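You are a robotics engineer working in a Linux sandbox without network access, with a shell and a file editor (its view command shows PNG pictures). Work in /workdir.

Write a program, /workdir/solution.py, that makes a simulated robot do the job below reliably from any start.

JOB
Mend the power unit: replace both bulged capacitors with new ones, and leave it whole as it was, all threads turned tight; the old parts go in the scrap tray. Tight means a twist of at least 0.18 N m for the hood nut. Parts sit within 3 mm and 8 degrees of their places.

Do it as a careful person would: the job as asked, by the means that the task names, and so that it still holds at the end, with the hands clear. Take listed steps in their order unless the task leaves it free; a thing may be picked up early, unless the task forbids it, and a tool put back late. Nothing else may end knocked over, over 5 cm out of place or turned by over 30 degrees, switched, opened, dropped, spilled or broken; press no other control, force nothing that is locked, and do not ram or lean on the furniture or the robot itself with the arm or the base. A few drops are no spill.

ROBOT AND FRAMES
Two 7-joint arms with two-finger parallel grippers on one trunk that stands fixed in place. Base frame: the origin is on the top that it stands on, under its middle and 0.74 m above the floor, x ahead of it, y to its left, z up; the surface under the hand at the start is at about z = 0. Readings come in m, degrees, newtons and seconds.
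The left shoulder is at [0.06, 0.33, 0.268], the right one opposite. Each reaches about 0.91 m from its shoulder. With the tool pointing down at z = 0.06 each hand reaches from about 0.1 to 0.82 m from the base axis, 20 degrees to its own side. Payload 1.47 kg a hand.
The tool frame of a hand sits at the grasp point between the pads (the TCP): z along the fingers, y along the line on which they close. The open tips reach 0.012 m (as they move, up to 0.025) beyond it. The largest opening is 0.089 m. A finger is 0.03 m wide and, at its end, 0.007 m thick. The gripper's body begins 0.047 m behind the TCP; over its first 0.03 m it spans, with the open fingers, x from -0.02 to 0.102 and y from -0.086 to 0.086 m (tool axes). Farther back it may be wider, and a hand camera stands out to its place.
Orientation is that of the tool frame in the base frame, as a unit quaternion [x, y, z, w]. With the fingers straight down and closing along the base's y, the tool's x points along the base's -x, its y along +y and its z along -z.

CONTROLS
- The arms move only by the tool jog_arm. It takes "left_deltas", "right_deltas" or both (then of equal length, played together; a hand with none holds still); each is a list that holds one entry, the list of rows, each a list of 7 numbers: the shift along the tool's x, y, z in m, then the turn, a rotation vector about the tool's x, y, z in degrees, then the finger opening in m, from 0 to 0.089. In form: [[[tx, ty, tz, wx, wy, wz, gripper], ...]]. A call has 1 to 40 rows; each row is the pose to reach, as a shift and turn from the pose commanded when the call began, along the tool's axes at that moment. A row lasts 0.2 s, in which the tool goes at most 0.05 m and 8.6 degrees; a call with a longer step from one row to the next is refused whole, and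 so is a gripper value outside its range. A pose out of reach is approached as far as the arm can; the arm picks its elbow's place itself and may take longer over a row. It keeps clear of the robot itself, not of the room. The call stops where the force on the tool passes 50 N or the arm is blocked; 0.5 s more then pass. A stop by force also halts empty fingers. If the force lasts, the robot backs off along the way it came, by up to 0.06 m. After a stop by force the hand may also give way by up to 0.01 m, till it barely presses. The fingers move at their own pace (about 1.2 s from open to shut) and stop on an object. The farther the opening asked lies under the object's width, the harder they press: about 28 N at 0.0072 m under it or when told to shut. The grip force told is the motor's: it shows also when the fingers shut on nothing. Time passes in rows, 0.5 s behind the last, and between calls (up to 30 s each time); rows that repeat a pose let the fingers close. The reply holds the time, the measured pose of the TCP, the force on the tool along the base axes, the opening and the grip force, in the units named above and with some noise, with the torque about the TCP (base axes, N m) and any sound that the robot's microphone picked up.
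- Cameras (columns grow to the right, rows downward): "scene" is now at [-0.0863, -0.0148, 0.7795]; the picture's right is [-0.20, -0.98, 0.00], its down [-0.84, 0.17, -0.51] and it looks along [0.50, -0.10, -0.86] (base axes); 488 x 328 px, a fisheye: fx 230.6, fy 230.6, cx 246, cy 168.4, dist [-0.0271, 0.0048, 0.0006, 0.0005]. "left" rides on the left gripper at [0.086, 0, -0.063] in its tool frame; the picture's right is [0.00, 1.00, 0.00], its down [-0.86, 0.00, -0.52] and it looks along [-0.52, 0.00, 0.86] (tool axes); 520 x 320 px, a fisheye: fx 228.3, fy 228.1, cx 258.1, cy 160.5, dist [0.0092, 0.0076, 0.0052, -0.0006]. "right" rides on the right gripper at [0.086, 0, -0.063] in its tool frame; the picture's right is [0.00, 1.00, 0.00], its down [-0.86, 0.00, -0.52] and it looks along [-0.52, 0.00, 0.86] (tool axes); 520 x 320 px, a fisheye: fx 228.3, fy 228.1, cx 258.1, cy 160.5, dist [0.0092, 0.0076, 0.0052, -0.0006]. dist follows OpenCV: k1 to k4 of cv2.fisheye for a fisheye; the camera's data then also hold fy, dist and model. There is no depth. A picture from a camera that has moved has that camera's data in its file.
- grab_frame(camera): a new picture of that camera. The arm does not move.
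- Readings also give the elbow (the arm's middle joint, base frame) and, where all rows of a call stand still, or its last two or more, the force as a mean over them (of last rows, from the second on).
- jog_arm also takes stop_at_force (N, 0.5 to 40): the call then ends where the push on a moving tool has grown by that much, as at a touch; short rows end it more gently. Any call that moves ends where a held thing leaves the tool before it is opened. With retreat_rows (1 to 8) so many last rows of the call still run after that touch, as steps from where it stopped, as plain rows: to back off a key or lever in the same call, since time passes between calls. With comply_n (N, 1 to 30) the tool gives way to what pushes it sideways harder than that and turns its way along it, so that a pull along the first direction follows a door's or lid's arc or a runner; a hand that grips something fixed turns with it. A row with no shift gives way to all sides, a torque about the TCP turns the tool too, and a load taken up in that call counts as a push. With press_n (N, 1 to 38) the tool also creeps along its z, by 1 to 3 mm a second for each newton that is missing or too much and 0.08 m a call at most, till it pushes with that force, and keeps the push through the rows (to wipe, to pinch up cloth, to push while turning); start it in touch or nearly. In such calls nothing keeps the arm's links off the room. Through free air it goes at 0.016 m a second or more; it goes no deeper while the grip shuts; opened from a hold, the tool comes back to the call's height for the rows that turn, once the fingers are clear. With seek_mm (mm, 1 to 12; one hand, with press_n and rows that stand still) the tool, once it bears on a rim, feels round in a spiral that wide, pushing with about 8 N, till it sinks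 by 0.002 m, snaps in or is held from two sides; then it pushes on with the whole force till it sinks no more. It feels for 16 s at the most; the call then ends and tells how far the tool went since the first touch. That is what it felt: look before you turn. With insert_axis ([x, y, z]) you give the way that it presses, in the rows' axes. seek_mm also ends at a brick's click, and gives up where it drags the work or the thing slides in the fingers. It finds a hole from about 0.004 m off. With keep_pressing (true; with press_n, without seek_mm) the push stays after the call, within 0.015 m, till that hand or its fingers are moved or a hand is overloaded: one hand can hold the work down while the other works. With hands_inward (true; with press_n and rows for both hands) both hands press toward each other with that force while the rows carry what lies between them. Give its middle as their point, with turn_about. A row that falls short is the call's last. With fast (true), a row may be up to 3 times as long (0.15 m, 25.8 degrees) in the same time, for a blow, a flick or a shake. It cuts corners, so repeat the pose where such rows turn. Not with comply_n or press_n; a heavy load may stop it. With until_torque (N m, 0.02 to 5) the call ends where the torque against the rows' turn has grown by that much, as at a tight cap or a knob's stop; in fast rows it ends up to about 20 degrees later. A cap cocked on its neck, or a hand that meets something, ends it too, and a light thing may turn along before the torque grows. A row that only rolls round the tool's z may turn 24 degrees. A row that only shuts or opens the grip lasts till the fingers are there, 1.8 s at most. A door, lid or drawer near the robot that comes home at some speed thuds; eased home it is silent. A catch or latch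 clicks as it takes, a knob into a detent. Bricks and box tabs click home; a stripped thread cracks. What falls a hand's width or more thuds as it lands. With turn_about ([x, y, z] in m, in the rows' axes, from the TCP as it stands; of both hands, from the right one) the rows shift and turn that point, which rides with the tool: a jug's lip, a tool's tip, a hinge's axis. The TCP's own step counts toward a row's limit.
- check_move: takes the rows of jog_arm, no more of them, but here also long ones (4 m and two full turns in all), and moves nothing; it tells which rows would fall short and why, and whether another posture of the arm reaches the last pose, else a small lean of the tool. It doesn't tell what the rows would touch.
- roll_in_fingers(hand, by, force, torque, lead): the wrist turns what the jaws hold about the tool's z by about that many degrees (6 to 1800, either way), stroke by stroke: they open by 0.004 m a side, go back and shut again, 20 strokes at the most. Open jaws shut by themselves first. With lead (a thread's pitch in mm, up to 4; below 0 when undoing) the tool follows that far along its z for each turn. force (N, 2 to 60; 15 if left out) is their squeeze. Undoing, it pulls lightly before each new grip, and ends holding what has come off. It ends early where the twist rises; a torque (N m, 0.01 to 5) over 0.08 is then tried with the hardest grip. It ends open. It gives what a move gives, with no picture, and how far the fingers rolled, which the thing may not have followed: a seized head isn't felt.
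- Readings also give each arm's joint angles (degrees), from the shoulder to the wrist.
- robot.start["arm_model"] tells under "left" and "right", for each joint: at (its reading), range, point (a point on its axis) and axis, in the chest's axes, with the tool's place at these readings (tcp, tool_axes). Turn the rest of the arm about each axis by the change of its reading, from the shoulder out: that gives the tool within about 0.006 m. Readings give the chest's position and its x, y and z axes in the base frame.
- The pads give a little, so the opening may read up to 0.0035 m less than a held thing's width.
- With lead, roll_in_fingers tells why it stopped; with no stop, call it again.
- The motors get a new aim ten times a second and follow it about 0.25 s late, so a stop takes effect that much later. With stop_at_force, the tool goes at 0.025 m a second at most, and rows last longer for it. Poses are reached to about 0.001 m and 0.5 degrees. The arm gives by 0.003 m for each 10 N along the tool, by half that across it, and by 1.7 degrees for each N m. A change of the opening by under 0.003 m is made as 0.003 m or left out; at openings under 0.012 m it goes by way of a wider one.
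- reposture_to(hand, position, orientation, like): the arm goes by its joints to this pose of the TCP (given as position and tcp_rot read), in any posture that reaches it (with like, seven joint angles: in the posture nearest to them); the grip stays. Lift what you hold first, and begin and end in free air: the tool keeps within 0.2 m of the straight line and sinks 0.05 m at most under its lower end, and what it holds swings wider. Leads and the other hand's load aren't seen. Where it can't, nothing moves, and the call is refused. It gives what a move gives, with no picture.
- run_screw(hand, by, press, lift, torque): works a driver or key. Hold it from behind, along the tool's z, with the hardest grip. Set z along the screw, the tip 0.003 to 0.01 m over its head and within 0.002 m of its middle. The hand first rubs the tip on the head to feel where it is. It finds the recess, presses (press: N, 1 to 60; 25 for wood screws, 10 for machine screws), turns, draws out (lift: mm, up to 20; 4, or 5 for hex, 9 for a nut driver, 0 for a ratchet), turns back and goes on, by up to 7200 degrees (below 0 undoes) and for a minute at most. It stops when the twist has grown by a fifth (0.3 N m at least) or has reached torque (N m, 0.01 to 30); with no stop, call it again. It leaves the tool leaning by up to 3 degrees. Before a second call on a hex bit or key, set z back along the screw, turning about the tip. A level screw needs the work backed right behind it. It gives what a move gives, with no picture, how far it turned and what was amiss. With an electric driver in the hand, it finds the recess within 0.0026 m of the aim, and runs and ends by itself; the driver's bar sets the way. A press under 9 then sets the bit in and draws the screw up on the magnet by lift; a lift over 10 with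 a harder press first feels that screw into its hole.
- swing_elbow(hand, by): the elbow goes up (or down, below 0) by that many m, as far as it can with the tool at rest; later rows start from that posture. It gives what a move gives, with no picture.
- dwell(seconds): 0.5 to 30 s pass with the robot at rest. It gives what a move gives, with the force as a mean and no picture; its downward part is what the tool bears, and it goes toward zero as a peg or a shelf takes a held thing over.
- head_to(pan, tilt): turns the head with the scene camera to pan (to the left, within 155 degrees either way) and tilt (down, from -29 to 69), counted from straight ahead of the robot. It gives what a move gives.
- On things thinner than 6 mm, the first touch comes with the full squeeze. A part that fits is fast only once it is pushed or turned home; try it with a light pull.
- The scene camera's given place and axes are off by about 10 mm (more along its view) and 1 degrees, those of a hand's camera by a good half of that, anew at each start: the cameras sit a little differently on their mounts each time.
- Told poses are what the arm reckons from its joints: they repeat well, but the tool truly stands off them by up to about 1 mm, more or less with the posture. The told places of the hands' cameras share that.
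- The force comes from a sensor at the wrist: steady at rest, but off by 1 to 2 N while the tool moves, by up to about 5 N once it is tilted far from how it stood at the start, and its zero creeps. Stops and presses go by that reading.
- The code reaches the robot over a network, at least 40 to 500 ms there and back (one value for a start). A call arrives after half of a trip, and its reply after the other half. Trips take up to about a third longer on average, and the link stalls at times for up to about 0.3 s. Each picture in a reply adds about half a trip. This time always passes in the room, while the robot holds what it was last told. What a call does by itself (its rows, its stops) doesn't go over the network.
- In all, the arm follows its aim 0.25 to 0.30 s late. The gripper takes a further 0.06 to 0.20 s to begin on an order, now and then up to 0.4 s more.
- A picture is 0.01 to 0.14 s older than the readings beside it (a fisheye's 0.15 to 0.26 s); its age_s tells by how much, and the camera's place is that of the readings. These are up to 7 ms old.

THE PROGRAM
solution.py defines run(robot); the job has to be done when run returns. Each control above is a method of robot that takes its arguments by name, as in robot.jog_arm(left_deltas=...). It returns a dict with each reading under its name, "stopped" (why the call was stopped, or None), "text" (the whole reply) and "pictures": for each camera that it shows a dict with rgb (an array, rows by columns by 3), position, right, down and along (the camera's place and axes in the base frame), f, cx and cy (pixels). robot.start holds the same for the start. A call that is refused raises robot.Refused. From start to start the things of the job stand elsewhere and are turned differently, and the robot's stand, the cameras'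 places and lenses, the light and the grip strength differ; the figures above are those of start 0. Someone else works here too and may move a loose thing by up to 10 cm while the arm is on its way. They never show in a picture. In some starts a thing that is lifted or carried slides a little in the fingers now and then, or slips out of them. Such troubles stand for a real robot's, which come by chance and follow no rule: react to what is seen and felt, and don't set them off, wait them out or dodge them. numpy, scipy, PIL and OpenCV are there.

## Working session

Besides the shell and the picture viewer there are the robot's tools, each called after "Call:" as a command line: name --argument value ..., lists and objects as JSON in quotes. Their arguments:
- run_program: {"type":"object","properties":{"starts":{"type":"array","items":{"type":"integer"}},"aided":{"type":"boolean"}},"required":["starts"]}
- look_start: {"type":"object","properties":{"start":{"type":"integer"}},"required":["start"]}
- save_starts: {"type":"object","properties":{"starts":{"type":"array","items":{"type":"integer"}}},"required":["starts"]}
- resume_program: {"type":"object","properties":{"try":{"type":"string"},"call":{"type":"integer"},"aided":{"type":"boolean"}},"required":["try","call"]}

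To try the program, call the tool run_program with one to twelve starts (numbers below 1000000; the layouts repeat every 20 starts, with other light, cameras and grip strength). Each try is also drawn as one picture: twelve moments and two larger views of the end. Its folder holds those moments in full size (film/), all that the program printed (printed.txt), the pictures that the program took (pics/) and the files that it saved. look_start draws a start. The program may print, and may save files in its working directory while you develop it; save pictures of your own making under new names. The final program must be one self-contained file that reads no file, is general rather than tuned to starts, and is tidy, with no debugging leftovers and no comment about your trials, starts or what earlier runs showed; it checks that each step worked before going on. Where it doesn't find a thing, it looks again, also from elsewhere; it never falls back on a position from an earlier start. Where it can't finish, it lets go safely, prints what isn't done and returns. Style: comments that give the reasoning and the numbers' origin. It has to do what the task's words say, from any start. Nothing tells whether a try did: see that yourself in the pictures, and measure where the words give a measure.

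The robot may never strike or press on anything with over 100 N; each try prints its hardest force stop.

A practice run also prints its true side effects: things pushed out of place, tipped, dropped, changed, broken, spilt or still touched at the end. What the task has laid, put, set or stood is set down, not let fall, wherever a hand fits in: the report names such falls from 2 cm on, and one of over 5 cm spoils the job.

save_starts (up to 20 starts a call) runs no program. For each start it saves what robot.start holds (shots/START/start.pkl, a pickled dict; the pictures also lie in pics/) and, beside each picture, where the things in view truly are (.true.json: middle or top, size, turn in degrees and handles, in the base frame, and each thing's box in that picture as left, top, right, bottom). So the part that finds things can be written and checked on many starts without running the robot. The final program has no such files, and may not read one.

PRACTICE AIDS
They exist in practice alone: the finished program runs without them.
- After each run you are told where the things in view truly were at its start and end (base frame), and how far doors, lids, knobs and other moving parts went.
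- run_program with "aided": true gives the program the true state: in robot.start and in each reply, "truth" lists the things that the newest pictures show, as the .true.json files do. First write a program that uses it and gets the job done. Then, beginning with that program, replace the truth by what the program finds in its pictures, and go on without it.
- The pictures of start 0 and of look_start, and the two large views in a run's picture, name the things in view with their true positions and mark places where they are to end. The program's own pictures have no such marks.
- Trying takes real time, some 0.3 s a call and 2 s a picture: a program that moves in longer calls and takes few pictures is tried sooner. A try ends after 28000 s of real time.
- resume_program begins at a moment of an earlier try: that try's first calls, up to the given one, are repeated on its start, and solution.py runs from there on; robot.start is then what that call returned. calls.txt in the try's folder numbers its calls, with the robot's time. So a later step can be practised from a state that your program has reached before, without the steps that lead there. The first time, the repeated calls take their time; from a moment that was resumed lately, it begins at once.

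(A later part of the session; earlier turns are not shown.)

Call:
run_program --starts '[112,113,114,115,116,117,118,119,100,109,111,106]' --aided true

```text
start 112: the program ran to its end; ended at 961 s after 449 calls; force stops 0; side effects: none; picture: runs/022_start112/film.png
truly, at the start (base frame, m): vented hood middle [0.349, 0.15, 0.062], turned -90.0 degrees; capacitor middle [0.211, 0.068, 0.02], turned -158.0 degrees; capacitor middle [0.269, -0.11, 0.041], turned -90.0 degrees; hood nut middle [0.349, 0.248, 0.083], turned -90.0 degrees; hood nut middle [0.349, 0.052, 0.083], turned -90.0 degrees; scrap top [0.384, -0.085, 0.012], turned -90.0 degrees; scrap tray middle [0.384, -0.085, 0.02], turned -90.0 degrees; power unit middle [0.349, 0.15, 0.05], turned -90.0 degrees; power unit leaflet middle [0.585, 0.15, 0.141], turned -90.0 degrees; power job board middle [0.424, 0.15, 0.012], turned -90.0 degrees
truly, at the end (base frame, m): vented hood middle [0.349, 0.151, 0.062], turned -90.0 degrees; hood nut middle [0.349, 0.248, 0.083], turned -64.0 degrees; hood nut middle [0.349, 0.052, 0.083], turned 57.0 degrees; bulged capacitor middle [0.397, -0.116, 0.024], turned -90.0 degrees; bulged capacitor middle [0.387, -0.059, 0.024], turned -90.0 degrees; scrap top [0.384, -0.085, 0.012], turned -90.0 degrees; power unit middle [0.349, 0.15, 0.05], turned -90.0 degrees; power job board middle [0.424, 0.15, 0.012], turned -90.0 degrees; scrap tray middle [0.384, -0.085, 0.02], turned -90.0 degrees; power unit leaflet middle [0.585, 0.15, 0.141], turned -90.0 degrees; screen cloth middle [0.243, -0.636, 0.02], its own corners [[0.127, -0.591, 0.001], [0.174, -0.71, 0.001], [0.308, -0.653, 0.001], [0.254, -0.535, 0.001]], 20%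 lying open; pocket torch middle [0.035, -0.535, 0.048], turned -86.0 degrees; caddy leaflet middle [0.479, -0.5, 0.133], turned -90.0 degrees; valve carton middle [-0.035, -0.535, 0.038], turned -86.0 degrees
END ok 960.4 ['install cap: the capacitor is no longer where it was seen']

start 113: the program ran to its end; ended at 996 s after 488 calls; force stops 0; side effects: none; picture: runs/022_start113/film.png
truly, at the start (base frame, m): vented hood middle [0.399, 0.1, 0.062], turned -90.0 degrees; capacitor middle [0.231, -0.034, 0.02], turned 22.0 degrees; capacitor middle [0.339, -0.237, 0.02], turned 91.0 degrees; hood nut middle [0.399, 0.198, 0.083], turned -90.0 degrees; hood nut middle [0.399, 0.002, 0.083], turned -90.0 degrees; scrap top [0.434, -0.135, 0.012], turned -90.0 degrees; scrap tray middle [0.434, -0.135, 0.02], turned -90.0 degrees; power unit middle [0.399, 0.1, 0.05], turned -90.0 degrees; power unit leaflet middle [0.635, 0.1, 0.141], turned -90.0 degrees; power job board middle [0.474, 0.1, 0.012], turned -90.0 degrees
truly, at the end (base frame, m): vented hood middle [0.396, 0.102, 0.062], turned -92.0 degrees; hood nut middle [0.398, 0.199, 0.083], turned 47.0 degrees; hood nut middle [0.393, 0.003, 0.083], turned 57.0 degrees; bulged capacitor middle [0.445, -0.166, 0.024], turned -89.0 degrees; bulged capacitor middle [0.431, -0.108, 0.024], turned -90.0 degrees; scrap top [0.434, -0.135, 0.012], turned -90.0 degrees; power unit middle [0.395, 0.101, 0.05], turned -92.0 degrees; power job board middle [0.474, 0.1, 0.012], turned -90.0 degrees; scrap tray middle [0.434, -0.135, 0.02], turned -90.0 degrees; power unit leaflet middle [0.635, 0.1, 0.141], turned -90.0 degrees; pocket torch middle [0.085, -0.585, 0.048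], turned -86.0 degrees; screen cloth middle [0.293, -0.686, 0.02], its own corners [[0.177, -0.641, 0.001], [0.224, -0.76, 0.001], [0.358, -0.703, 0.001], [0.304, -0.585, 0.001]], 20% lying open; valve carton middle [0.015, -0.585, 0.038], turned -86.0 degrees; caddy leaflet middle [0.529, -0.55, 0.133], turned -90.0 degrees
END ok 996.2 ['put back: the part slipped out of the fingers', 'put back: the right nut does not go in']

start 114: the program ran to its end; ended at 810 s after 401 calls; force stops 0; side effects: none; picture: runs/022_start114/film.png
truly, at the start (base frame, m): vented hood middle [0.399, 0.15, 0.062], turned -90.0 degrees; capacitor middle [0.249, -0.009, 0.02], turned 59.0 degrees; capacitor middle [0.319, -0.11, 0.041], turned -90.0 degrees; hood nut middle [0.399, 0.248, 0.083], turned -90.0 degrees; hood nut middle [0.399, 0.052, 0.083], turned -90.0 degrees; scrap top [0.434, -0.085, 0.012], turned -90.0 degrees; scrap tray middle [0.434, -0.085, 0.02], turned -90.0 degrees; power unit middle [0.399, 0.15, 0.05], turned -90.0 degrees; power job board middle [0.474, 0.15, 0.012], turned -90.0 degrees; power unit leaflet middle [0.635, 0.15, 0.141], turned -90.0 degrees
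truly, at the end (base frame, m): vented hood middle [0.4, 0.151, 0.062], turned -90.0 degrees; hood nut middle [0.399, 0.249, 0.083], turned -63.0 degrees; hood nut middle [0.399, 0.053, 0.083], turned 58.0 degrees; bulged capacitor middle [0.446, -0.116, 0.024], turned -90.0 degrees; bulged capacitor middle [0.435, -0.058, 0.024], turned -90.0 degrees; scrap top [0.434, -0.085, 0.012], turned -90.0 degrees; power unit middle [0.399, 0.151, 0.05], turned -90.0 degrees; power job board middle [0.474, 0.15, 0.012], turned -90.0 degrees; scrap tray middle [0.434, -0.085, 0.02], turned -90.0 degrees; power unit leaflet middle [0.635, 0.15, 0.141], turned -90.0 degrees; pocket torch middle [0.085, -0.535, 0.048], turned -86.0 degrees; screen cloth middle [0.293, -0.636, 0.02], its own corners [[0.177, -0.591, 0.001], [0.224, -0.71, 0.001], [0.358, -0.653, 0.001], [0.305, -0.535, 0.001]], 20% lying open; valve carton middle [0.015, -0.535, 0.038], turned -86.0 degrees; caddy leaflet middle [0.529, -0.5, 0.133], turned -90.0 degrees
END ok 810.2 []

start 115: the program ran to its end; ended at 879 s after 458 calls; force stops 0; side effects: none; picture: runs/022_start115/film.png
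truly, at the start (base frame, m): vented hood middle [0.399, 0.1, 0.062], turned -90.0 degrees; capacitor middle [0.282, -0.115, 0.02], turned 5.0 degrees; capacitor middle [0.357, -0.21, 0.02], turned -52.0 degrees; hood nut middle [0.399, 0.198, 0.083], turned -90.0 degrees; hood nut middle [0.399, 0.002, 0.083], turned -90.0 degrees; scrap top [0.434, -0.135, 0.012], turned -90.0 degrees; power unit middle [0.399, 0.1, 0.05], turned -90.0 degrees; power unit leaflet middle [0.635, 0.1, 0.141], turned -90.0 degrees; power job board middle [0.474, 0.1, 0.012], turned -90.0 degrees; scrap tray middle [0.434, -0.135, 0.02], turned -90.0 degrees
truly, at the end (base frame, m): vented hood middle [0.4, 0.101, 0.062], turned -90.0 degrees; hood nut middle [0.399, 0.198, 0.083], turned -48.0 degrees; hood nut middle [0.399, 0.002, 0.083], turned -4.0 degrees; bulged capacitor middle [0.445, -0.167, 0.024], turned -90.0 degrees; bulged capacitor middle [0.446, -0.109, 0.024], turned -90.0 degrees; scrap top [0.434, -0.135, 0.012], turned -90.0 degrees; power unit middle [0.399, 0.1, 0.05], turned -90.0 degrees; power job board middle [0.474, 0.1, 0.012], turned -90.0 degrees; scrap tray middle [0.434, -0.135, 0.02], turned -90.0 degrees; power unit leaflet middle [0.635, 0.1, 0.141], turned -90.0 degrees; pocket torch middle [0.085, -0.585, 0.048], turned -86.0 degrees; screen cloth middle [0.293, -0.686, 0.02], its own corners [[0.177, -0.641, 0.001], [0.224, -0.76, 0.001], [0.358, -0.703, 0.001], [0.304, -0.585, 0.001]], 20% lying open; valve carton middle [0.015, -0.585, 0.038], turned -86.0 degrees; caddy leaflet middle [0.529, -0.55, 0.133], turned -90.0 degrees
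END ok 879.2 []

start 116: the program ran to its end; ended at 918 s after 425 calls; force stops 0; side effects: none; picture: runs/022_start116/film.png
truly, at the start (base frame, m): vented hood middle [0.399, 0.2, 0.062], turned -90.0 degrees; capacitor middle [0.299, 0.068, 0.02], turned 95.0 degrees; capacitor middle [0.351, -0.129, 0.02], turned 142.0 degrees; hood nut middle [0.399, 0.298, 0.083], turned -90.0 degrees; hood nut middle [0.399, 0.102, 0.083], turned -90.0 degrees; scrap top [0.434, -0.035, 0.012], turned -90.0 degrees; power unit middle [0.399, 0.2, 0.05], turned -90.0 degrees; scrap tray middle [0.434, -0.035, 0.02], turned -90.0 degrees; power unit leaflet middle [0.635, 0.2, 0.141], turned -90.0 degrees; power job board middle [0.474, 0.2, 0.012], turned -90.0 degrees
truly, at the end (base frame, m): vented hood middle [0.399, 0.201, 0.062], turned -90.0 degrees; hood nut middle [0.398, 0.298, 0.083], turned -66.0 degrees; hood nut middle [0.399, 0.102, 0.083], turned 59.0 degrees; bulged capacitor middle [0.446, -0.061, 0.024], turned -90.0 degrees; bulged capacitor middle [0.436, -0.007, 0.024], turned -90.0 degrees; scrap top [0.434, -0.035, 0.012], turned -90.0 degrees; power unit middle [0.399, 0.2, 0.05], turned -90.0 degrees; power job board middle [0.474, 0.2, 0.012], turned -90.0 degrees; scrap tray middle [0.434, -0.035, 0.02], turned -90.0 degrees; power unit leaflet middle [0.635, 0.2, 0.141], turned -90.0 degrees; screen cloth middle [0.293, -0.586, 0.02], its own corners [[0.177, -0.541, 0.001], [0.224, -0.66, 0.001], [0.358, -0.603, 0.001], [0.305, -0.485, 0.001]], 20% lying open; pocket torch middle [0.085, -0.485, 0.048], turned -86.0 degrees; valve carton middle [0.015, -0.485, 0.038], turned -86.0 degrees
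END ok 918.1 []

start 117: the program ran to its end; ended at 1020 s after 408 calls; force stops 0; side effects: none; picture: runs/022_start117/film.png
truly, at the start (base frame, m): vented hood middle [0.399, 0.05, 0.062], turned -90.0 degrees; capacitor middle [0.259, -0.091, 0.02], turned 6.0 degrees; capacitor middle [0.314, -0.277, 0.02], turned 139.0 degrees; hood nut middle [0.399, 0.148, 0.083], turned -90.0 degrees; hood nut middle [0.399, -0.048, 0.083], turned -90.0 degrees; scrap top [0.416, -0.238, 0.012], turned 81.0 degrees; power unit middle [0.399, 0.05, 0.05], turned -90.0 degrees; power job board middle [0.474, 0.05, 0.012], turned -90.0 degrees; power unit leaflet middle [0.635, 0.05, 0.141], turned -90.0 degrees; scrap tray middle [0.416, -0.238, 0.02], turned 81.0 degrees
truly, at the end (base frame, m): vented hood middle [0.4, 0.051, 0.062], turned -90.0 degrees; hood nut middle [0.4, 0.148, 0.083], turned 52.0 degrees; hood nut middle [0.399, -0.048, 0.083], turned 57.0 degrees; bulged capacitor middle [0.423, -0.271, 0.024], turned -99.0 degrees; bulged capacitor middle [0.418, -0.211, 0.024], turned -99.0 degrees; scrap top [0.416, -0.238, 0.012], turned 81.0 degrees; power unit middle [0.399, 0.05, 0.05], turned -90.0 degrees; power job board middle [0.474, 0.05, 0.012], turned -90.0 degrees; power unit leaflet middle [0.635, 0.05, 0.141], turned -90.0 degrees; scrap tray middle [0.416, -0.238, 0.02], turned 81.0 degrees; pocket torch middle [0.085, -0.635, 0.048], turned -86.0 degrees; valve carton middle [0.015, -0.635, 0.038], turned -86.0 degrees; screen cloth middle [0.293, -0.736, 0.02], its own corners [[0.177, -0.691, 0.001], [0.224, -0.81, 0.001], [0.358, -0.753, 0.001], [0.304, -0.635, 0.001]], 20% lying open; caddy leaflet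 middle [0.529, -0.6, 0.133], turned -90.0 degrees
END ok 1019.9 []

start 118: the program ran to its end; ended at 378 s after 158 calls; force stops 0; side effects: none; picture: runs/022_start118/film.png
truly, at the start (base frame, m): vented hood middle [0.349, 0.05, 0.062], turned -90.0 degrees; capacitor middle [0.202, -0.157, 0.02], turned 28.0 degrees; capacitor middle [0.264, -0.249, 0.025], turned -111.0 degrees; hood nut middle [0.349, 0.148, 0.083], turned -90.0 degrees; hood nut middle [0.349, -0.048, 0.083], turned -90.0 degrees; scrap top [0.384, -0.185, 0.012], turned -90.0 degrees; scrap tray middle [0.384, -0.185, 0.02], turned -90.0 degrees; power unit middle [0.349, 0.05, 0.05], turned -90.0 degrees; power unit leaflet middle [0.585, 0.05, 0.141], turned -90.0 degrees; power job board middle [0.424, 0.05, 0.012], turned -90.0 degrees
truly, at the end (base frame, m): clamp bar middle [0.345, 0.386, 0.012], turned 0.0 degrees; vented hood middle [0.345, 0.255, 0.043], turned 0.0 degrees; capacitor middle [0.202, -0.157, 0.02], turned 28.0 degrees; capacitor middle [0.349, 0.072, 0.043], turned -90.0 degrees; capacitor middle [0.264, -0.249, 0.025], turned -109.0 degrees; capacitor middle [0.349, -0.016, 0.043], turned -90.0 degrees; bulged capacitor middle [0.349, 0.116, 0.043], turned -90.0 degrees; bulged capacitor middle [0.363, 0.007, 0.038], turned -120.0 degrees; scrap top [0.384, -0.185, 0.012], turned -90.0 degrees; power job board middle [0.424, 0.05, 0.012], turned -90.0 degrees; power unit middle [0.349, 0.05, 0.05], turned -90.0 degrees; power unit leaflet middle [0.585, 0.05, 0.141], turned -90.0 degrees; scrap tray middle [0.384, -0.185, 0.02], turned -90.0 degrees; pocket torch middle [0.035, -0.635, 0.048], turned -86.0 degrees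; screen cloth middle [0.243, -0.736, 0.02], its own corners [[0.127, -0.691, 0.001], [0.174, -0.81, 0.001], [0.308, -0.753, 0.001], [0.254, -0.635, 0.001]], 20% lying open; caddy leaflet middle [0.479, -0.6, 0.133], turned -90.0 degrees
END Trouble something is in the way 378.2 ['remove cap: the part slipped out of the fingers', 'remove cap: something is in the way', 'remove cap: something is in the way']

start 119: the program ran to its end; ended at 950 s after 454 calls; force stops 0; side effects: none; picture: runs/022_start119/film.png
truly, at the start (base frame, m): vented hood middle [0.399, 0.1, 0.062], turned -90.0 degrees; capacitor middle [0.319, -0.09, 0.041], turned -90.0 degrees; capacitor middle [0.316, -0.248, 0.02], turned -168.0 degrees; hood nut middle [0.399, 0.198, 0.083], turned -90.0 degrees; hood nut middle [0.399, 0.002, 0.083], turned -90.0 degrees; scrap top [0.412, -0.147, 0.012], turned 108.0 degrees; scrap tray middle [0.412, -0.147, 0.02], turned 108.0 degrees; power unit middle [0.399, 0.1, 0.05], turned -90.0 degrees; power job board middle [0.474, 0.1, 0.012], turned -90.0 degrees; power unit leaflet middle [0.635, 0.1, 0.141], turned -90.0 degrees; caddy leaflet middle [0.529, -0.55, 0.133], turned -90.0 degrees
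truly, at the end (base frame, m): vented hood middle [0.4, 0.101, 0.062], turned -90.0 degrees; hood nut middle [0.399, 0.198, 0.083], turned 39.0 degrees; hood nut middle [0.399, 0.002, 0.083], turned 59.0 degrees; bulged capacitor middle [0.433, -0.173, 0.024], turned -72.0 degrees; bulged capacitor middle [0.406, -0.122, 0.024], turned -72.0 degrees; scrap top [0.412, -0.147, 0.012], turned 108.0 degrees; power unit middle [0.399, 0.1, 0.05], turned -90.0 degrees; power job board middle [0.474, 0.1, 0.012], turned -90.0 degrees; power unit leaflet middle [0.635, 0.1, 0.141], turned -90.0 degrees; scrap tray middle [0.412, -0.147, 0.02], turned 108.0 degrees; pocket torch middle [0.085, -0.585, 0.048], turned -86.0 degrees; screen cloth middle [0.293, -0.686, 0.02], its own corners [[0.177, -0.641, 0.001], [0.224, -0.76, 0.001], [0.358, -0.703, 0.001], [0.304, -0.585, 0.001]], 20% lying open; valve carton middle [0.015, -0.585, 0.038], turned -86.0 degrees; caddy leaflet middle [0.529, -0.55, 0.133], turned -90.0 degrees
END ok 949.8 ['find unit: the views of the hood do not agree']

start 100: the program ran to its end; ended at 1005 s after 496 calls; force stops 0; side effects: none; picture: runs/022_start100/film.png
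truly, at the start (base frame, m): vented hood middle [0.399, 0.1, 0.062], turned -90.0 degrees; capacitor middle [0.278, -0.143, 0.02], turned 4.0 degrees; capacitor middle [0.319, -0.16, 0.041], turned -90.0 degrees; hood nut middle [0.399, 0.198, 0.083], turned -90.0 degrees; hood nut middle [0.399, 0.002, 0.083], turned -90.0 degrees; scrap top [0.405, -0.168, 0.012], turned 96.0 degrees; scrap tray middle [0.405, -0.168, 0.02], turned 96.0 degrees; power unit middle [0.399, 0.1, 0.05], turned -90.0 degrees; power unit leaflet middle [0.635, 0.1, 0.141], turned -90.0 degrees; power job board middle [0.474, 0.1, 0.012], turned -90.0 degrees
truly, at the end (base frame, m): clamp bar middle [0.394, 0.435, 0.012], turned 0.0 degrees; vented hood middle [0.394, 0.305, 0.043], turned 0.0 degrees; capacitor middle [0.278, -0.143, 0.02], turned 4.0 degrees; capacitor middle [0.399, 0.122, 0.043], turned -90.0 degrees; capacitor middle [0.318, -0.161, 0.041], turned -93.0 degrees; capacitor middle [0.399, 0.034, 0.043], turned -90.0 degrees; bulged capacitor middle [0.399, 0.166, 0.043], turned -90.0 degrees; bulged capacitor middle [0.424, 0.075, 0.039], turned -5.0 degrees; scrap top [0.448, -0.178, 0.012], turned 95.0 degrees; scrap tray middle [0.448, -0.178, 0.02], turned 95.0 degrees; power unit middle [0.399, 0.1, 0.05], turned -90.0 degrees; power job board middle [0.474, 0.1, 0.012], turned -90.0 degrees; pocket torch middle [0.085, -0.585, 0.048], turned -86.0 degrees; power unit leaflet middle [0.635, 0.1, 0.141], turned -90.0 degrees; screen cloth middle [0.293, -0.686, 0.02], its own corners [[0.177, -0.641, 0.001], [0.224, -0.76, 0.001], [0.358, -0.703, 0.001], [0.304, -0.585, 0.001]], 20% lying open; valve carton middle [0.015, -0.585, 0.038], turned -86.0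 degrees
END Trouble the fallen capacitor cannot be gripped 1005.3 ['remove cap: the part slipped out of the fingers', 'remove cap: the hand fell short of its goal', 'remove cap: the fallen capacitor cannot be gripped']

start 109: the program ran to its end; ended at 850 s after 395 calls; force stops 0; side effects: none; picture: runs/022_start109/film.png
truly, at the start (base frame, m): vented hood middle [0.349, 0.1, 0.062], turned -90.0 degrees; capacitor middle [0.179, -0.098, 0.02], turned -95.0 degrees; capacitor middle [0.269, -0.16, 0.041], turned -90.0 degrees; hood nut middle [0.349, 0.198, 0.083], turned -90.0 degrees; hood nut middle [0.349, 0.002, 0.083], turned -90.0 degrees; scrap top [0.374, -0.172, 0.012], turned -23.0 degrees; scrap tray middle [0.374, -0.172, 0.02], turned -23.0 degrees; power unit middle [0.349, 0.1, 0.05], turned -90.0 degrees; power unit leaflet middle [0.585, 0.1, 0.141], turned -90.0 degrees; power job board middle [0.424, 0.1, 0.012], turned -90.0 degrees; caddy leaflet middle [0.479, -0.55, 0.133], turned -90.0 degrees
truly, at the end (base frame, m): vented hood middle [0.349, 0.099, 0.062], turned -90.0 degrees; hood nut middle [0.348, 0.198, 0.083], turned -68.0 degrees; hood nut middle [0.348, 0.002, 0.083], turned -32.0 degrees; bulged capacitor middle [0.409, -0.175, 0.024], turned -35.0 degrees; bulged capacitor middle [0.347, -0.161, 0.024], turned -16.0 degrees; scrap top [0.374, -0.172, 0.012], turned -23.0 degrees; power unit middle [0.348, 0.1, 0.05], turned -90.0 degrees; power job board middle [0.424, 0.1, 0.012], turned -90.0 degrees; power unit leaflet middle [0.585, 0.1, 0.141], turned -90.0 degrees; scrap tray middle [0.374, -0.172, 0.02], turned -23.0 degrees; screen cloth middle [0.243, -0.686, 0.02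], its own corners [[0.127, -0.641, 0.001], [0.174, -0.76, 0.001], [0.308, -0.703, 0.001], [0.254, -0.585, 0.001]], 20% lying open; pocket torch middle [0.035, -0.585, 0.048], turned -86.0 degrees; caddy leaflet middle [0.479, -0.55, 0.133], turned -90.0 degrees; valve carton middle [-0.035, -0.585, 0.038], turned -86.0 degrees
END ok 849.7 []

start 111: the program ran to its end; ended at 947 s after 482 calls; force stops 0; side effects: none; picture: runs/022_start111/film.png
truly, at the start (base frame, m): vented hood middle [0.399, 0.1, 0.062], turned -90.0 degrees; capacitor middle [0.267, 0.104, 0.02], turned 158.0 degrees; capacitor middle [0.363, -0.245, 0.02], turned 63.0 degrees; hood nut middle [0.399, 0.198, 0.083], turned -90.0 degrees; hood nut middle [0.399, 0.002, 0.083], turned -90.0 degrees; scrap top [0.434, -0.135, 0.012], turned -90.0 degrees; scrap tray middle [0.434, -0.135, 0.02], turned -90.0 degrees; power unit middle [0.399, 0.1, 0.05], turned -90.0 degrees; power unit leaflet middle [0.635, 0.1, 0.141], turned -90.0 degrees; power job board middle [0.474, 0.1, 0.012], turned -90.0 degrees
truly, at the end (base frame, m): vented hood middle [0.399, 0.101, 0.062], turned -90.0 degrees; hood nut middle [0.399, 0.198, 0.083], turned 46.0 degrees; hood nut middle [0.399, 0.002, 0.083], turned 61.0 degrees; bulged capacitor middle [0.445, -0.167, 0.024], turned -90.0 degrees; bulged capacitor middle [0.434, -0.109, 0.024], turned -90.0 degrees; scrap top [0.434, -0.135, 0.012], turned -90.0 degrees; power unit middle [0.399, 0.1, 0.05], turned -90.0 degrees; power job board middle [0.474, 0.1, 0.012], turned -90.0 degrees; scrap tray middle [0.434, -0.135, 0.02], turned -90.0 degrees; power unit leaflet middle [0.635, 0.1, 0.141], turned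 -90.0 degrees; pocket torch middle [0.085, -0.585, 0.048], turned -86.0 degrees; screen cloth middle [0.293, -0.686, 0.02], its own corners [[0.177, -0.641, 0.001], [0.224, -0.76, 0.001], [0.358, -0.703, 0.001], [0.304, -0.585, 0.001]], 20% lying open; valve carton middle [0.015, -0.585, 0.038], turned -86.0 degrees; caddy leaflet middle [0.529, -0.55, 0.133], turned -90.0 degrees
END ok 946.6 []

start 106: the program ran to its end; ended at 1222 s after 593 calls; force stops 0; side effects: none; picture: runs/022_start106/film.png
truly, at the start (base frame, m): vented hood middle [0.349, 0.2, 0.062], turned -90.0 degrees; capacitor middle [0.21, -0.038, 0.02], turned 162.0 degrees; capacitor middle [0.319, -0.052, 0.02], turned 22.0 degrees; hood nut middle [0.349, 0.298, 0.083], turned -90.0 degrees; hood nut middle [0.349, 0.102, 0.083], turned -90.0 degrees; scrap top [0.384, -0.035, 0.012], turned -90.0 degrees; power unit leaflet middle [0.585, 0.2, 0.141], turned -90.0 degrees; scrap tray middle [0.384, -0.035, 0.02], turned -90.0 degrees; power unit middle [0.349, 0.2, 0.05], turned -90.0 degrees; power job board middle [0.424, 0.2, 0.012], turned -90.0 degrees
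truly, at the end (base frame, m): vented hood middle [0.347, 0.202, 0.062], turned -89.0 degrees; hood nut middle [0.346, 0.299, 0.083], turned -148.0 degrees; hood nut middle [0.348, 0.103, 0.083], turned 61.0 degrees; bulged capacitor middle [0.396, -0.066, 0.024], turned -90.0 degrees; bulged capacitor middle [0.386, -0.009, 0.024], turned -90.0 degrees; scrap top [0.384, -0.035, 0.012], turned -90.0 degrees; power unit middle [0.347, 0.201, 0.05], turned -89.0 degrees; power job board middle [0.424, 0.2, 0.012], turned -90.0 degrees; scrap tray middle [0.384, -0.035, 0.02], turned -90.0 degrees; power unit leaflet middle [0.585, 0.2, 0.141], turned -90.0 degrees; screen cloth middle [0.243, -0.586, 0.02], its own corners [[0.127, -0.541, 0.001], [0.174, -0.66, 0.001], [0.308, -0.603, 0.001], [0.254, -0.485, 0.001]], 20% lying open; pocket torch middle [0.035, -0.485, 0.048], turned -86.0 degrees; valve carton middle [-0.035, -0.485, 0.038], turned -86.0 degrees; caddy leaflet middle [0.479, -0.45, 0.133], turned -90.0 degrees
END ok 1222.1 ['install cap: the new capacitor does not sit right']
```

```bash
cd /workdir && cat dev/lg.sh; grep -n "==" runs/022_start118/log.txt; W=200 dev/lg.sh 022_start118 7 9 | tail -70
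```

```text
#!/bin/bash
# compact log view: lg.sh run [from [to]]
sed -e 's/left joints allow a turn about the tool.s z of: \[[^]]*\]//; s/right joints allow.*//' -e 's/  */ /g' -e 's/, / /g' -e "s/{'stop_at_force': \([0-9.]*\)}/sf\1/" -e 's/STOP stopped in row \([0-9]*\) (left hand): the force on the tool changed by as much as was asked.\{0,8\}/TOUCH r\1/' -e 's/ lean=-\?0\.[0-2]//' /workdir/runs/$1/log.txt | grep -v '^ *\[[0-9]*\] t=[0-9.]* pic' | grep -v '^ *File\|~~\|^  *[a-z]\|^$\|^During' | awk -v a="${2:-0}" -v b="${3:-99999}" '{ if (match($0,/^ *\[[0-9]+\]/)) { n=substr($0,RSTART,RLENGTH); gsub(/[^0-9]/,"",n); n+=0 } if (n>=a+0 && n<=b+0) print }' | { if [ -z "$Q" ]; then sed 's/ q=\[[^]]*\]//'; else cat; fi; } | cut -c1-${W:-260}
2:== 0 clear the right arm away 0
4:== 1 find the unit 4.2
20:== 2 take the left nut off 24.8
44:== 3 take the right nut off 107.0
72:== 4 take the hood off 200.4
94:== 5 take the clamp bar off 231.8
114:== 6 tell the bulged capacitors 258.1
132:== 7 scrap bulged capacitor 1 275.2
 [8] t=20.0 l5 p=[322.1 2.6 171.7] yaw=-180.3 F=[0.1 0.2 0.1] Tz=0.0 w=0.0887 
```

View /workdir/runs/022_start118/film.png

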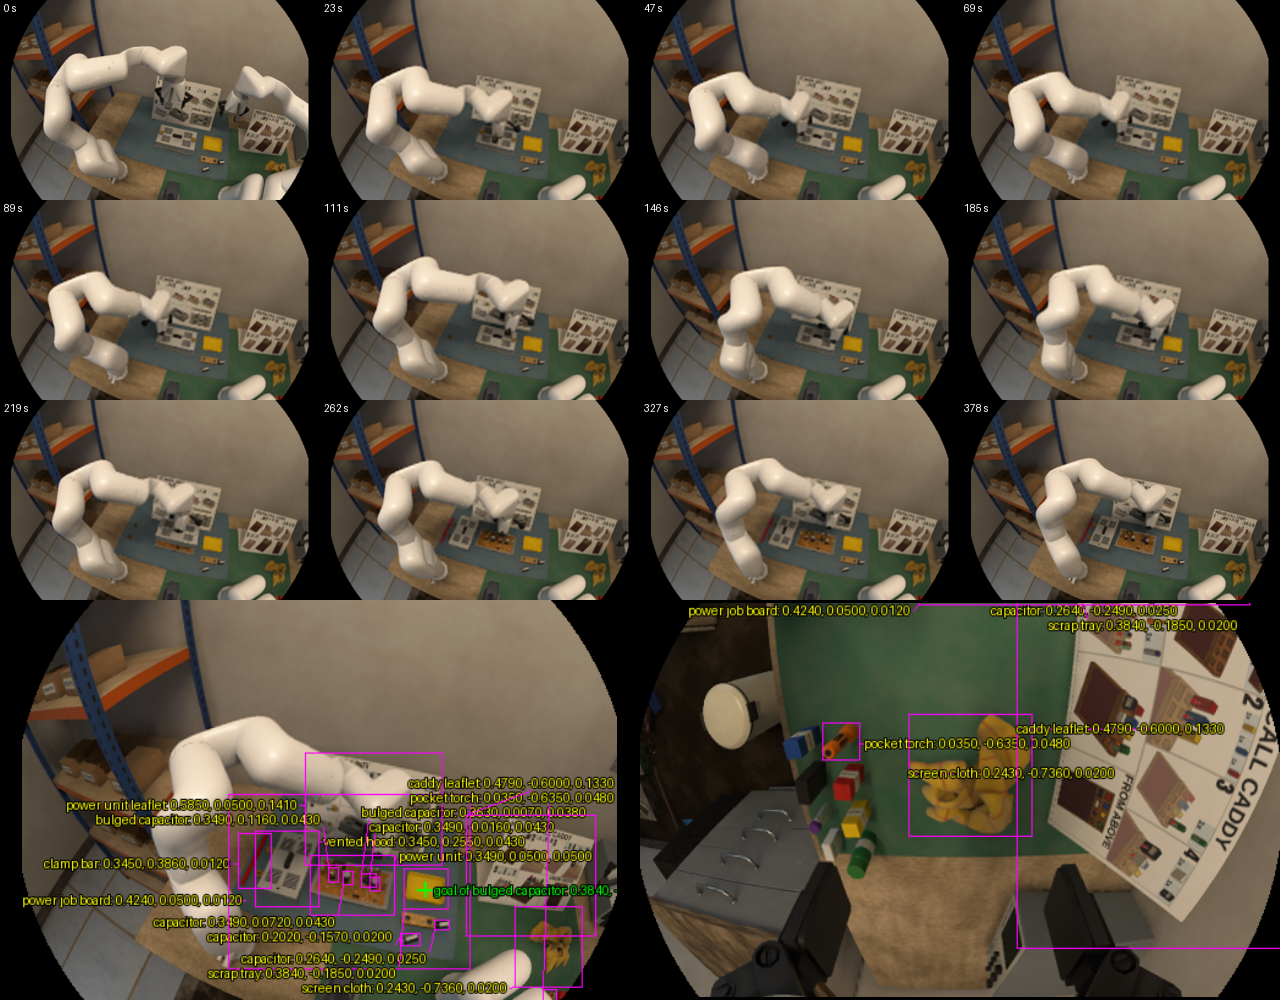

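```bash
cd /workdir && for d in runs/022*; do echo $d; grep -E "^\* (twists|proud)" $d/log.txt; done; cat dev/vis1.py
```

```text
runs/022_start100
runs/022_start106
* twists 0 (0.09, 0.07, 0.08, 0.07, 0.12, 0.08, 0.11, 0.10, 0.12, 0.10, 0.13, 0.12, 0.13, 0.14, 0.15, 0.10, 0.12, 0.15, 0.05, 0.06)
* twists 0 (0.25, 0.16, 0.20, 0.23, 0.27, 0.43, 0.37, 0.26, 0.25, 0.23, 0.25, 0.23, 0.21, 0.15, 0.11, 0.06, 0.07, 0.02, -0.02, -0.14)
* proud -0.30
* twists 0 (0.09, 0.15, 0.14, 0.21, 0.24, 0.29, 0.31, 0.44)
* proud -0.30
runs/022_start109
* twists -0.01 (0.14, 0.14, 0.18, 0.27, 0.19, 0.34, 0.30, 0.40)
* proud 0.60
* twists 0.01 (0.10, 0.12, 0.21, 0.23, 0.19, 0.31, 0.28, 0.39, 0.42)
* proud 0.40
runs/022_start111
* twists 0 (0.16, 0.21, 0.32, 0.34, 0.34)
* proud 0.50
* twists 0 (0.16, 0.10, 0.15, 0.30, 0.26, 0.33, 0.41)
* proud 0.30
runs/022_start112
* twists 0 (0.09, 0.12, 0.18, 0.27, 0.30, 0.27, 0.37, 0.40)
* proud 0.40
* twists 0.02 (0.17, 0.22, 0.23, 0.19, 0.28, 0.43, 0.30, 0.39)
* proud 0.30
runs/022_start113
* twists 0.01 (0.11, 0.22, 0.20, 0.22, 0.30, 0.37, 0.38)
* proud 0.30
* twists 0.01 (0.09, 0.11, 0.08, 0.16, 0.23, 0.23, 0.28, 0.22, 0.39, 0.35, 0.29)
* proud 0.20
runs/022_start114
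* twists 0.01 (0.01, -0.05, 0.04, 0.03, 0.05, 0.11, 0.10, 0.11, 0.14, 0.11, 0.20, 0.24, 0.35, 0.27, 0.32, 0.46)
* proud 0.30
* twists 0 (0.07, 0.15, 0.08, 0.15, 0.22, 0.16, 0.34, 0.26, 0.39, 0.33)
* proud 0.40
runs/022_start115
* twists 0.01 (0.13, 0.11, 0.24, 0.30, 0.28, 0.29, 0.35)
* proud -0.1
* twists 0.01 (0.11, 0.12, 0.15, 0.20, 0.18, 0.18, 0.28, 0.19, 0.19, 0.22, 0.48, 0.24, 0.32, 0.20, 0.11, 0.21, 0.23, 0.04, 0.13, 0.06)
* proud -0.40
runs/022_start116
* twists -0.01 (0.33, 0.28, 0.29)
* proud 0.20
* twists 0 (0.11, 0.05, 0.15, 0.24, 0.21, 0.26, 0.19, 0.31, 0.41, 0.42)
* proud 0.40
runs/022_start117
* twists 0.03 (0.27, 0.36, 0.33, 0.31)
* proud 0.50
* twists 0.02 (0.34, 0.39, 0.43)
* proud 0.50
runs/022_start118
runs/022_start119
* twists -0.02 (0.09, 0.07, 0.13, 0.27, 0.26, 0.35, 0.43, 0.40)
* proud 0.50
* twists -0.01 (0.12, 0.11, 0.27, 0.23, 0.35, 0.42, 0.37)
* proud 0.50
import pickle, glob, json, time, sys
exec(open('/workdir/src/s1_base.py').read()); exec(open('/workdir/src/s2_vision.py').read())
def save(name, im): cv2.imwrite('/workdir/view/'+name+'.png', np.clip(im,0,255).astype(np.uint8)[...,::-1])
def shots(d): return [pickle.load(open(f,'rb')) for f in sorted(glob.glob(f'/workdir/runs/{d}/shot_*.pkl'))]
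_a=np.arctan2(0.5175,0.8557)
M0=Pose([0.086,0,-0.063],np.array([[0,-np.cos(_a),-np.sin(_a)],[1,0,0],[0,-np.sin(_a),np.cos(_a)]]))
def campose(p):
    u,_,vt=np.linalg.svd(np.column_stack([p['right'],p['down'],p['along']])); return Pose(p['position'],u@vt)
def mkview(s,mount=M0):
    t=campose(s['pic'])@M0.inverse()
    if 'p' in s: t.p=np.array(s['p'])
    return View(s['pic'],t,mount,0.089)
def load(f):
    j=json.load(open(f.replace('.png','.json'))); j['rgb']=cv2.imread(f)[...,::-1].copy(); return dict(pic=j)
def draw(view,shape,pose,sc=4,half=50,im=None,size=None):
    c=view.pixels(pose.p); 
    if size: sc=size/(2*half)
    Mx=np.array([[-sc,0,sc*(half+c[0])],[0,-sc,sc*(half+c[1])]])
    n=int(2*half*sc)
    im=cv2.warpAffine(255*(view.rgb/255)**0.7,Mx,(n,n),flags=cv2.INTER_CUBIC)
    im=np.clip(im,0,255).astype(np.uint8)
    for a,b in view.pixels(pose(shape.edges(pose.local(view.eye.p))))@Mx[:,:2].T+Mx[:,2]:
        m=(a+b)/2; cv2.circle(im,tuple(int(v*16) for v in m),16,(0,255,0),-1,cv2.LINE_AA,4)
    return im
def grid(ims,cols):
    h=max(i.shape[0] for i in ims); w=max(i.shape[1] for i in ims)
    ims=[np.pad(i,((0,h-i.shape[0]),(0,w-i.shape[1]),(0,0))) for i in ims]; ims+=[ims[0]*0]*(-len(ims)%cols)
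    return np.vstack([np.hstack(ims[i:i+cols]) for i in range(0,len(ims),cols)])
def tr(s,name): return [t for t in s['truth'] if t['name']==name and 'centre' in t]
for _f in ('s3_arm','s4_hand','s5_job'): exec(open(f'/workdir/src/{_f}.py').read())
np.set_printoptions(suppress=True, linewidth=200, precision=2)
def runviews(run):
    vs=pickle.load(open(f'/workdir/runs/{run}/views.pkl','rb'))
    fs=sorted(glob.glob(f'/workdir/runs/{run}/pics/*_left.png'),key=lambda f:int(f.split('/')[-1].split('_')[0]))
    fs=[f for f in fs if not f.endswith('/000_left.png')]
    pics=[load(f)['pic'] for f in fs]
    out={}; k=0
    for v in vs:
        t=Pose(*v['tool']); e=t(M0.p)
        while k<len(pics) and np.linalg.norm(np.array(pics[k]['position'])-e)>0.004: k+=1
        if k>=len(pics): break
        w=View(pics[k],t,Pose(*v['mount']),v['w']); w.truth=v['truth']; w.unit=v['unit'] and Pose(*v['unit']); w.file=fs[k]; w.w=v['w']; out[v['n']]=w; k+=1
    return out
def fakejob(v,hood_on=True):
    j=Job.__new__(Job); j.unit=v.unit; j.site=v.unit; j.loose={} if hood_on else {"hood":Pose()}; j.mount=v.tool.inverse()@v.eye; j.tray=j.holder=None; j.filled=set(SOCKETS); j.note=lambda *a:print('   *',*a); return j
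import re
def notes(run, key):
    """(n of last picture, line) for notes starting with key"""
    n=0; out=[]
    for l in open(f'/workdir/runs/{run}/log.txt'):
        m=re.match(r'\s*\[(\d+)\] t=\S+ pic',l)
        if m: n=int(m.group(1))
        if l.startswith(key): out.append((n,l.strip()))
    return out
def step_views(run,k):
    on=False; out=[]
    for l in open(f'/workdir/runs/{run}/log.txt'):
        if l.startswith('== '): on=int(l.split()[1])==k
        m=re.match(r'\s*\[(\d+)\] t=\S+ pic',l)
        if m and on: out.append(int(m.group(1)))
    return out
def full(view,shape,pose,sc=2):
    im=cv2.resize(255*(view.rgb/255)**0.7,None,fx=sc,fy=sc,interpolation=cv2.INTER_CUBIC); im=np.clip(im,0,255).astype(np.uint8)
    if shape:
        pc=pose(shape.edges(pose.local(view.eye.p))).mean(1)
        for m,s in zip((view.pixels(pc)+0.5)*sc-0.5,view.shows(pc)): cv2.circle(im,tuple(int(v*16) for v in m),16,(0,255,0) if s else (255,0,255),-1,cv2.LINE_AA,4)
    return im
FLIP=np.diag([-1.0,1.0,-1.0])
```

```bash
cd /workdir && W=220 dev/lg.sh 022_start118 108 200
```

```text
 [108] t=281.3 l2 p=[349.4 28.3 98.5] yaw=89.8 F=[0.4 0.1 0.6] Tz=0.0 w=0.0348 
 [109] t=282.3 l2 p=[349.4 28.3 98.4] yaw=89.8 F=[-0.1 0.3 0.4] Tz=0.0 w=0.0348 
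 [110] t=284.2 l6 sf7 p=[349.6 28.2 68. ] yaw=89.8 F=[0.0 0.0 0.3] Tz=0.0 w=0.0348 
 [111] t=285.6 l1 p=[349.5 28.2 68.1] yaw=89.8 F=[-0.3 0.2 1.1] Tz=-0.01 w=0.0249 
 [112] t=287.6 l7 sf25 p=[349.4 28. 88.1] yaw=89.8 F=[0.3 -0.2 0.0] Tz=-0.01 w=0.0249 heard: pop
 [113] t=288.9 l13 p=[351.3 14.8 155.2] yaw=89.8 F=[0.1 0.0 0.5] Tz=-0.01 w=0.0 STOP stopped in row 4 (left hand): the held thing left the tool; the commanded pose is now the 
remove cap: the part slipped out of the fingers
 [114] t=290.1 l1 p=[351.3 14.8 155. ] yaw=89.8 F=[0.0 0.2 0.6] Tz=0.0 w=0.0101 
 [115] t=292.1 l7 p=[ 383.9 -164.9 134.5] yaw=89.8 F=[0.0 0.0 0.3] Tz=0.0 w=0.0101 
* locate tray 0.96 [ 384.14 -184.48 32. ] -0.01554
* tray share 0
 [117] t=293.5 l3 p=[ 384. -165.1 134.7] yaw=89.8 F=[-0.1 0.3 0.2] Tz=0.0 w=0.0101 
* locate tray 0.96 [ 384.28 -184.75 32. ] 0.02729
 [119] t=295.3 l5 p=[ 269. -141.9 134.8] yaw=89.8 F=[0.5 0.2 0.7] Tz=-0.01 w=0.0101 
* locate holder 0.98 [ 269.65 -175.17 24. ] -0.03598
 [121] t=297.5 l7 p=[350.6 56.9 160.3] yaw=89.8 F=[0.2 -0.1 0.3] Tz=-0.01 w=0.0101 
* guesses ((0.79 46 [395. 114. 20.]) (0.64 39 [368. 15. 49.]) (0.63 36 [393. -7. 34.]) (0.55 26 [394. -35. 25.]) (0.53 19 [426. 36. 38.]))
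 [123] t=304.4 l13 p=[311.7 14.4 125.1] yaw=-180.2 F=[0.1 0.1 0.5] Tz=0.0 w=0.0101 
 [125] t=307.9 l14 p=[367.3 70.5 125. ] yaw=89.9 F=[0.3 -0.2 0.4] Tz=-0.01 w=0.0101 
* cap 0.34 [373.79 10.64 43.14] [-0.01 -0.01 1. ] -139.12
 [127] t=313.4 l14 p=[340.4 -7.3 125. ] yaw=-180.0 F=[0.2 0.0 0.6] Tz=0.0 w=0.0101 
 [129] t=317.0 l14 p=[392.7 45. 124.8] yaw=89.8 F=[0.3 -0.2 0.4] Tz=0.0 w=0.0101 
* free 0.66 [409.81 -4.28 13.01] [-0. 1. 0.01]
* pins (0.22 1.03)
* cap 0.66 [408.49 -4.61 20.5 ] [ 0. -1. 0.] 0.005593
 [131] t=321.1 l6 p=[407.9 -49.9 135. ] yaw=89.8 F=[0.2 0.0 0.3] Tz=-0.01 w=0.0101 
* room False -0.0145 0 0.034
* drag [45. 0. 0.]
 [133] t=327.2 l2 p=[408.4 -4.1 135.4] yaw=89.8 F=[0.5 -0.1 0.4] Tz=-0.01 w=0.0127 
 [134] t=330.7 l14 sf8 p=[409.3 -4.9 77.8] yaw=89.8 F=[0.1 -0.1 1.3] Tz=-0.01 w=0.0127 TOUCH r14
remove cap: something is in the way
 [135] t=331.9 l3 p=[408.3 -4.6 135.1] yaw=89.8 F=[0.2 -0.1 0.3] Tz=-0.02 w=0.0127 
 [136] t=333.7 l6 p=[ 384. -165.9 134.5] yaw=89.8 F=[0.4 -0.2 0.4] Tz=-0.01 w=0.0127 
* locate tray 0.94 [ 384.5 -184.12 32. ] -0.008142
* tray share 0
 [138] t=335.1 l3 p=[ 384.1 -165.6 134.6] yaw=89.8 F=[0.4 -0.2 0.5] Tz=-0.02 w=0.0127 
* locate tray 0.94 [ 384.36 -184.56 32. ] -0.002138
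 [140] t=336.9 l5 p=[ 269.2 -142.2 134.2] yaw=89.8 F=[0.1 -0.2 0.4] Tz=-0.02 w=0.0127 
* locate holder 0.98 [ 268.98 -174.42 24. ] -0.07649
 [142] t=339.4 l8 p=[408.4 37.8 160. ] yaw=89.8 F=[0.1 -0.1 0.1] Tz=-0.02 w=0.0127 
* guesses ((0.52 42 [400. -64. 38.]) (0.65 41 [409. -10. 39.]) (0.57 37 [411. -38. 12.]) (0.63 32 [415. 20. 21.]))
 [144] t=346.3 l13 p=[355.6 -10.6 124.3] yaw=-180.1 F=[0.3 0.0 0.1] Tz=-0.02 w=0.0127 
 [146] t=349.9 l14 p=[408.6 42.9 125.2] yaw=90.0 F=[-0.1 0.1 0.4] Tz=-0.01 w=0.0127 
* free 0.64 [413.54 -6.94 13.51] [0.01 1. 0.08]
* pins (0.48 0.38)
* cap 0.64 [414.38 -7.05 20.5 ] [0.01 1. 0. ] 179.44
 [148] t=357.7 l25 p=[414.5 38.2 134.8] yaw=-90.6 F=[0.2 0.0 0.2] Tz=-0.02 w=0.0127 
 [150] t=361.0 l13 p=[365.1 19.9 124.4] yaw=-180.1 lean=0.3 F=[0.0 -0.2 0.4] Tz=-0.01 w=0.0127 
 [152] t=364.5 l14 p=[414.3 69. 124.7] yaw=89.8 F=[0.0 0.0 0.4] Tz=-0.02 w=0.0127 
* free 0.75 [411.4 0.11 11.29] [-0. 1. -0.02]
* pins (0.39 0.45)
* cap 0.75 [410.87 -2.86 20.5 ] [ 0. -1. 0.] 0.21
 [154] t=368.2 l6 p=[410.9 -48. 134.8] yaw=89.8 F=[0.4 -0.2 0.4] Tz=-0.02 w=0.0127 
* room False -0.0145 0 0.037
* drag [45. 0.16 0. ]
 [156] t=373.4 l2 p=[411.1 -2.6 135. ] yaw=-269.7 F=[0.1 0.0 0.3] Tz=-0.02 w=0.0127 
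 [157] t=376.9 l14 sf8 p=[411.4 -3.2 77.7] yaw=-269.7 F=[0.3 0.0 0.9] Tz=0.0 w=0.0127 TOUCH r14
remove cap: something is in the way
 [158] t=378.2 l3 p=[410.2 -3. 135.1] yaw=-269.7 F=[0.1 -0.1 0.3] Tz=-0.02 w=0.0127 
Traceback (most recent call last):
<run_path>.Trouble: something is in the way
END Trouble something is in the way 378.2
```

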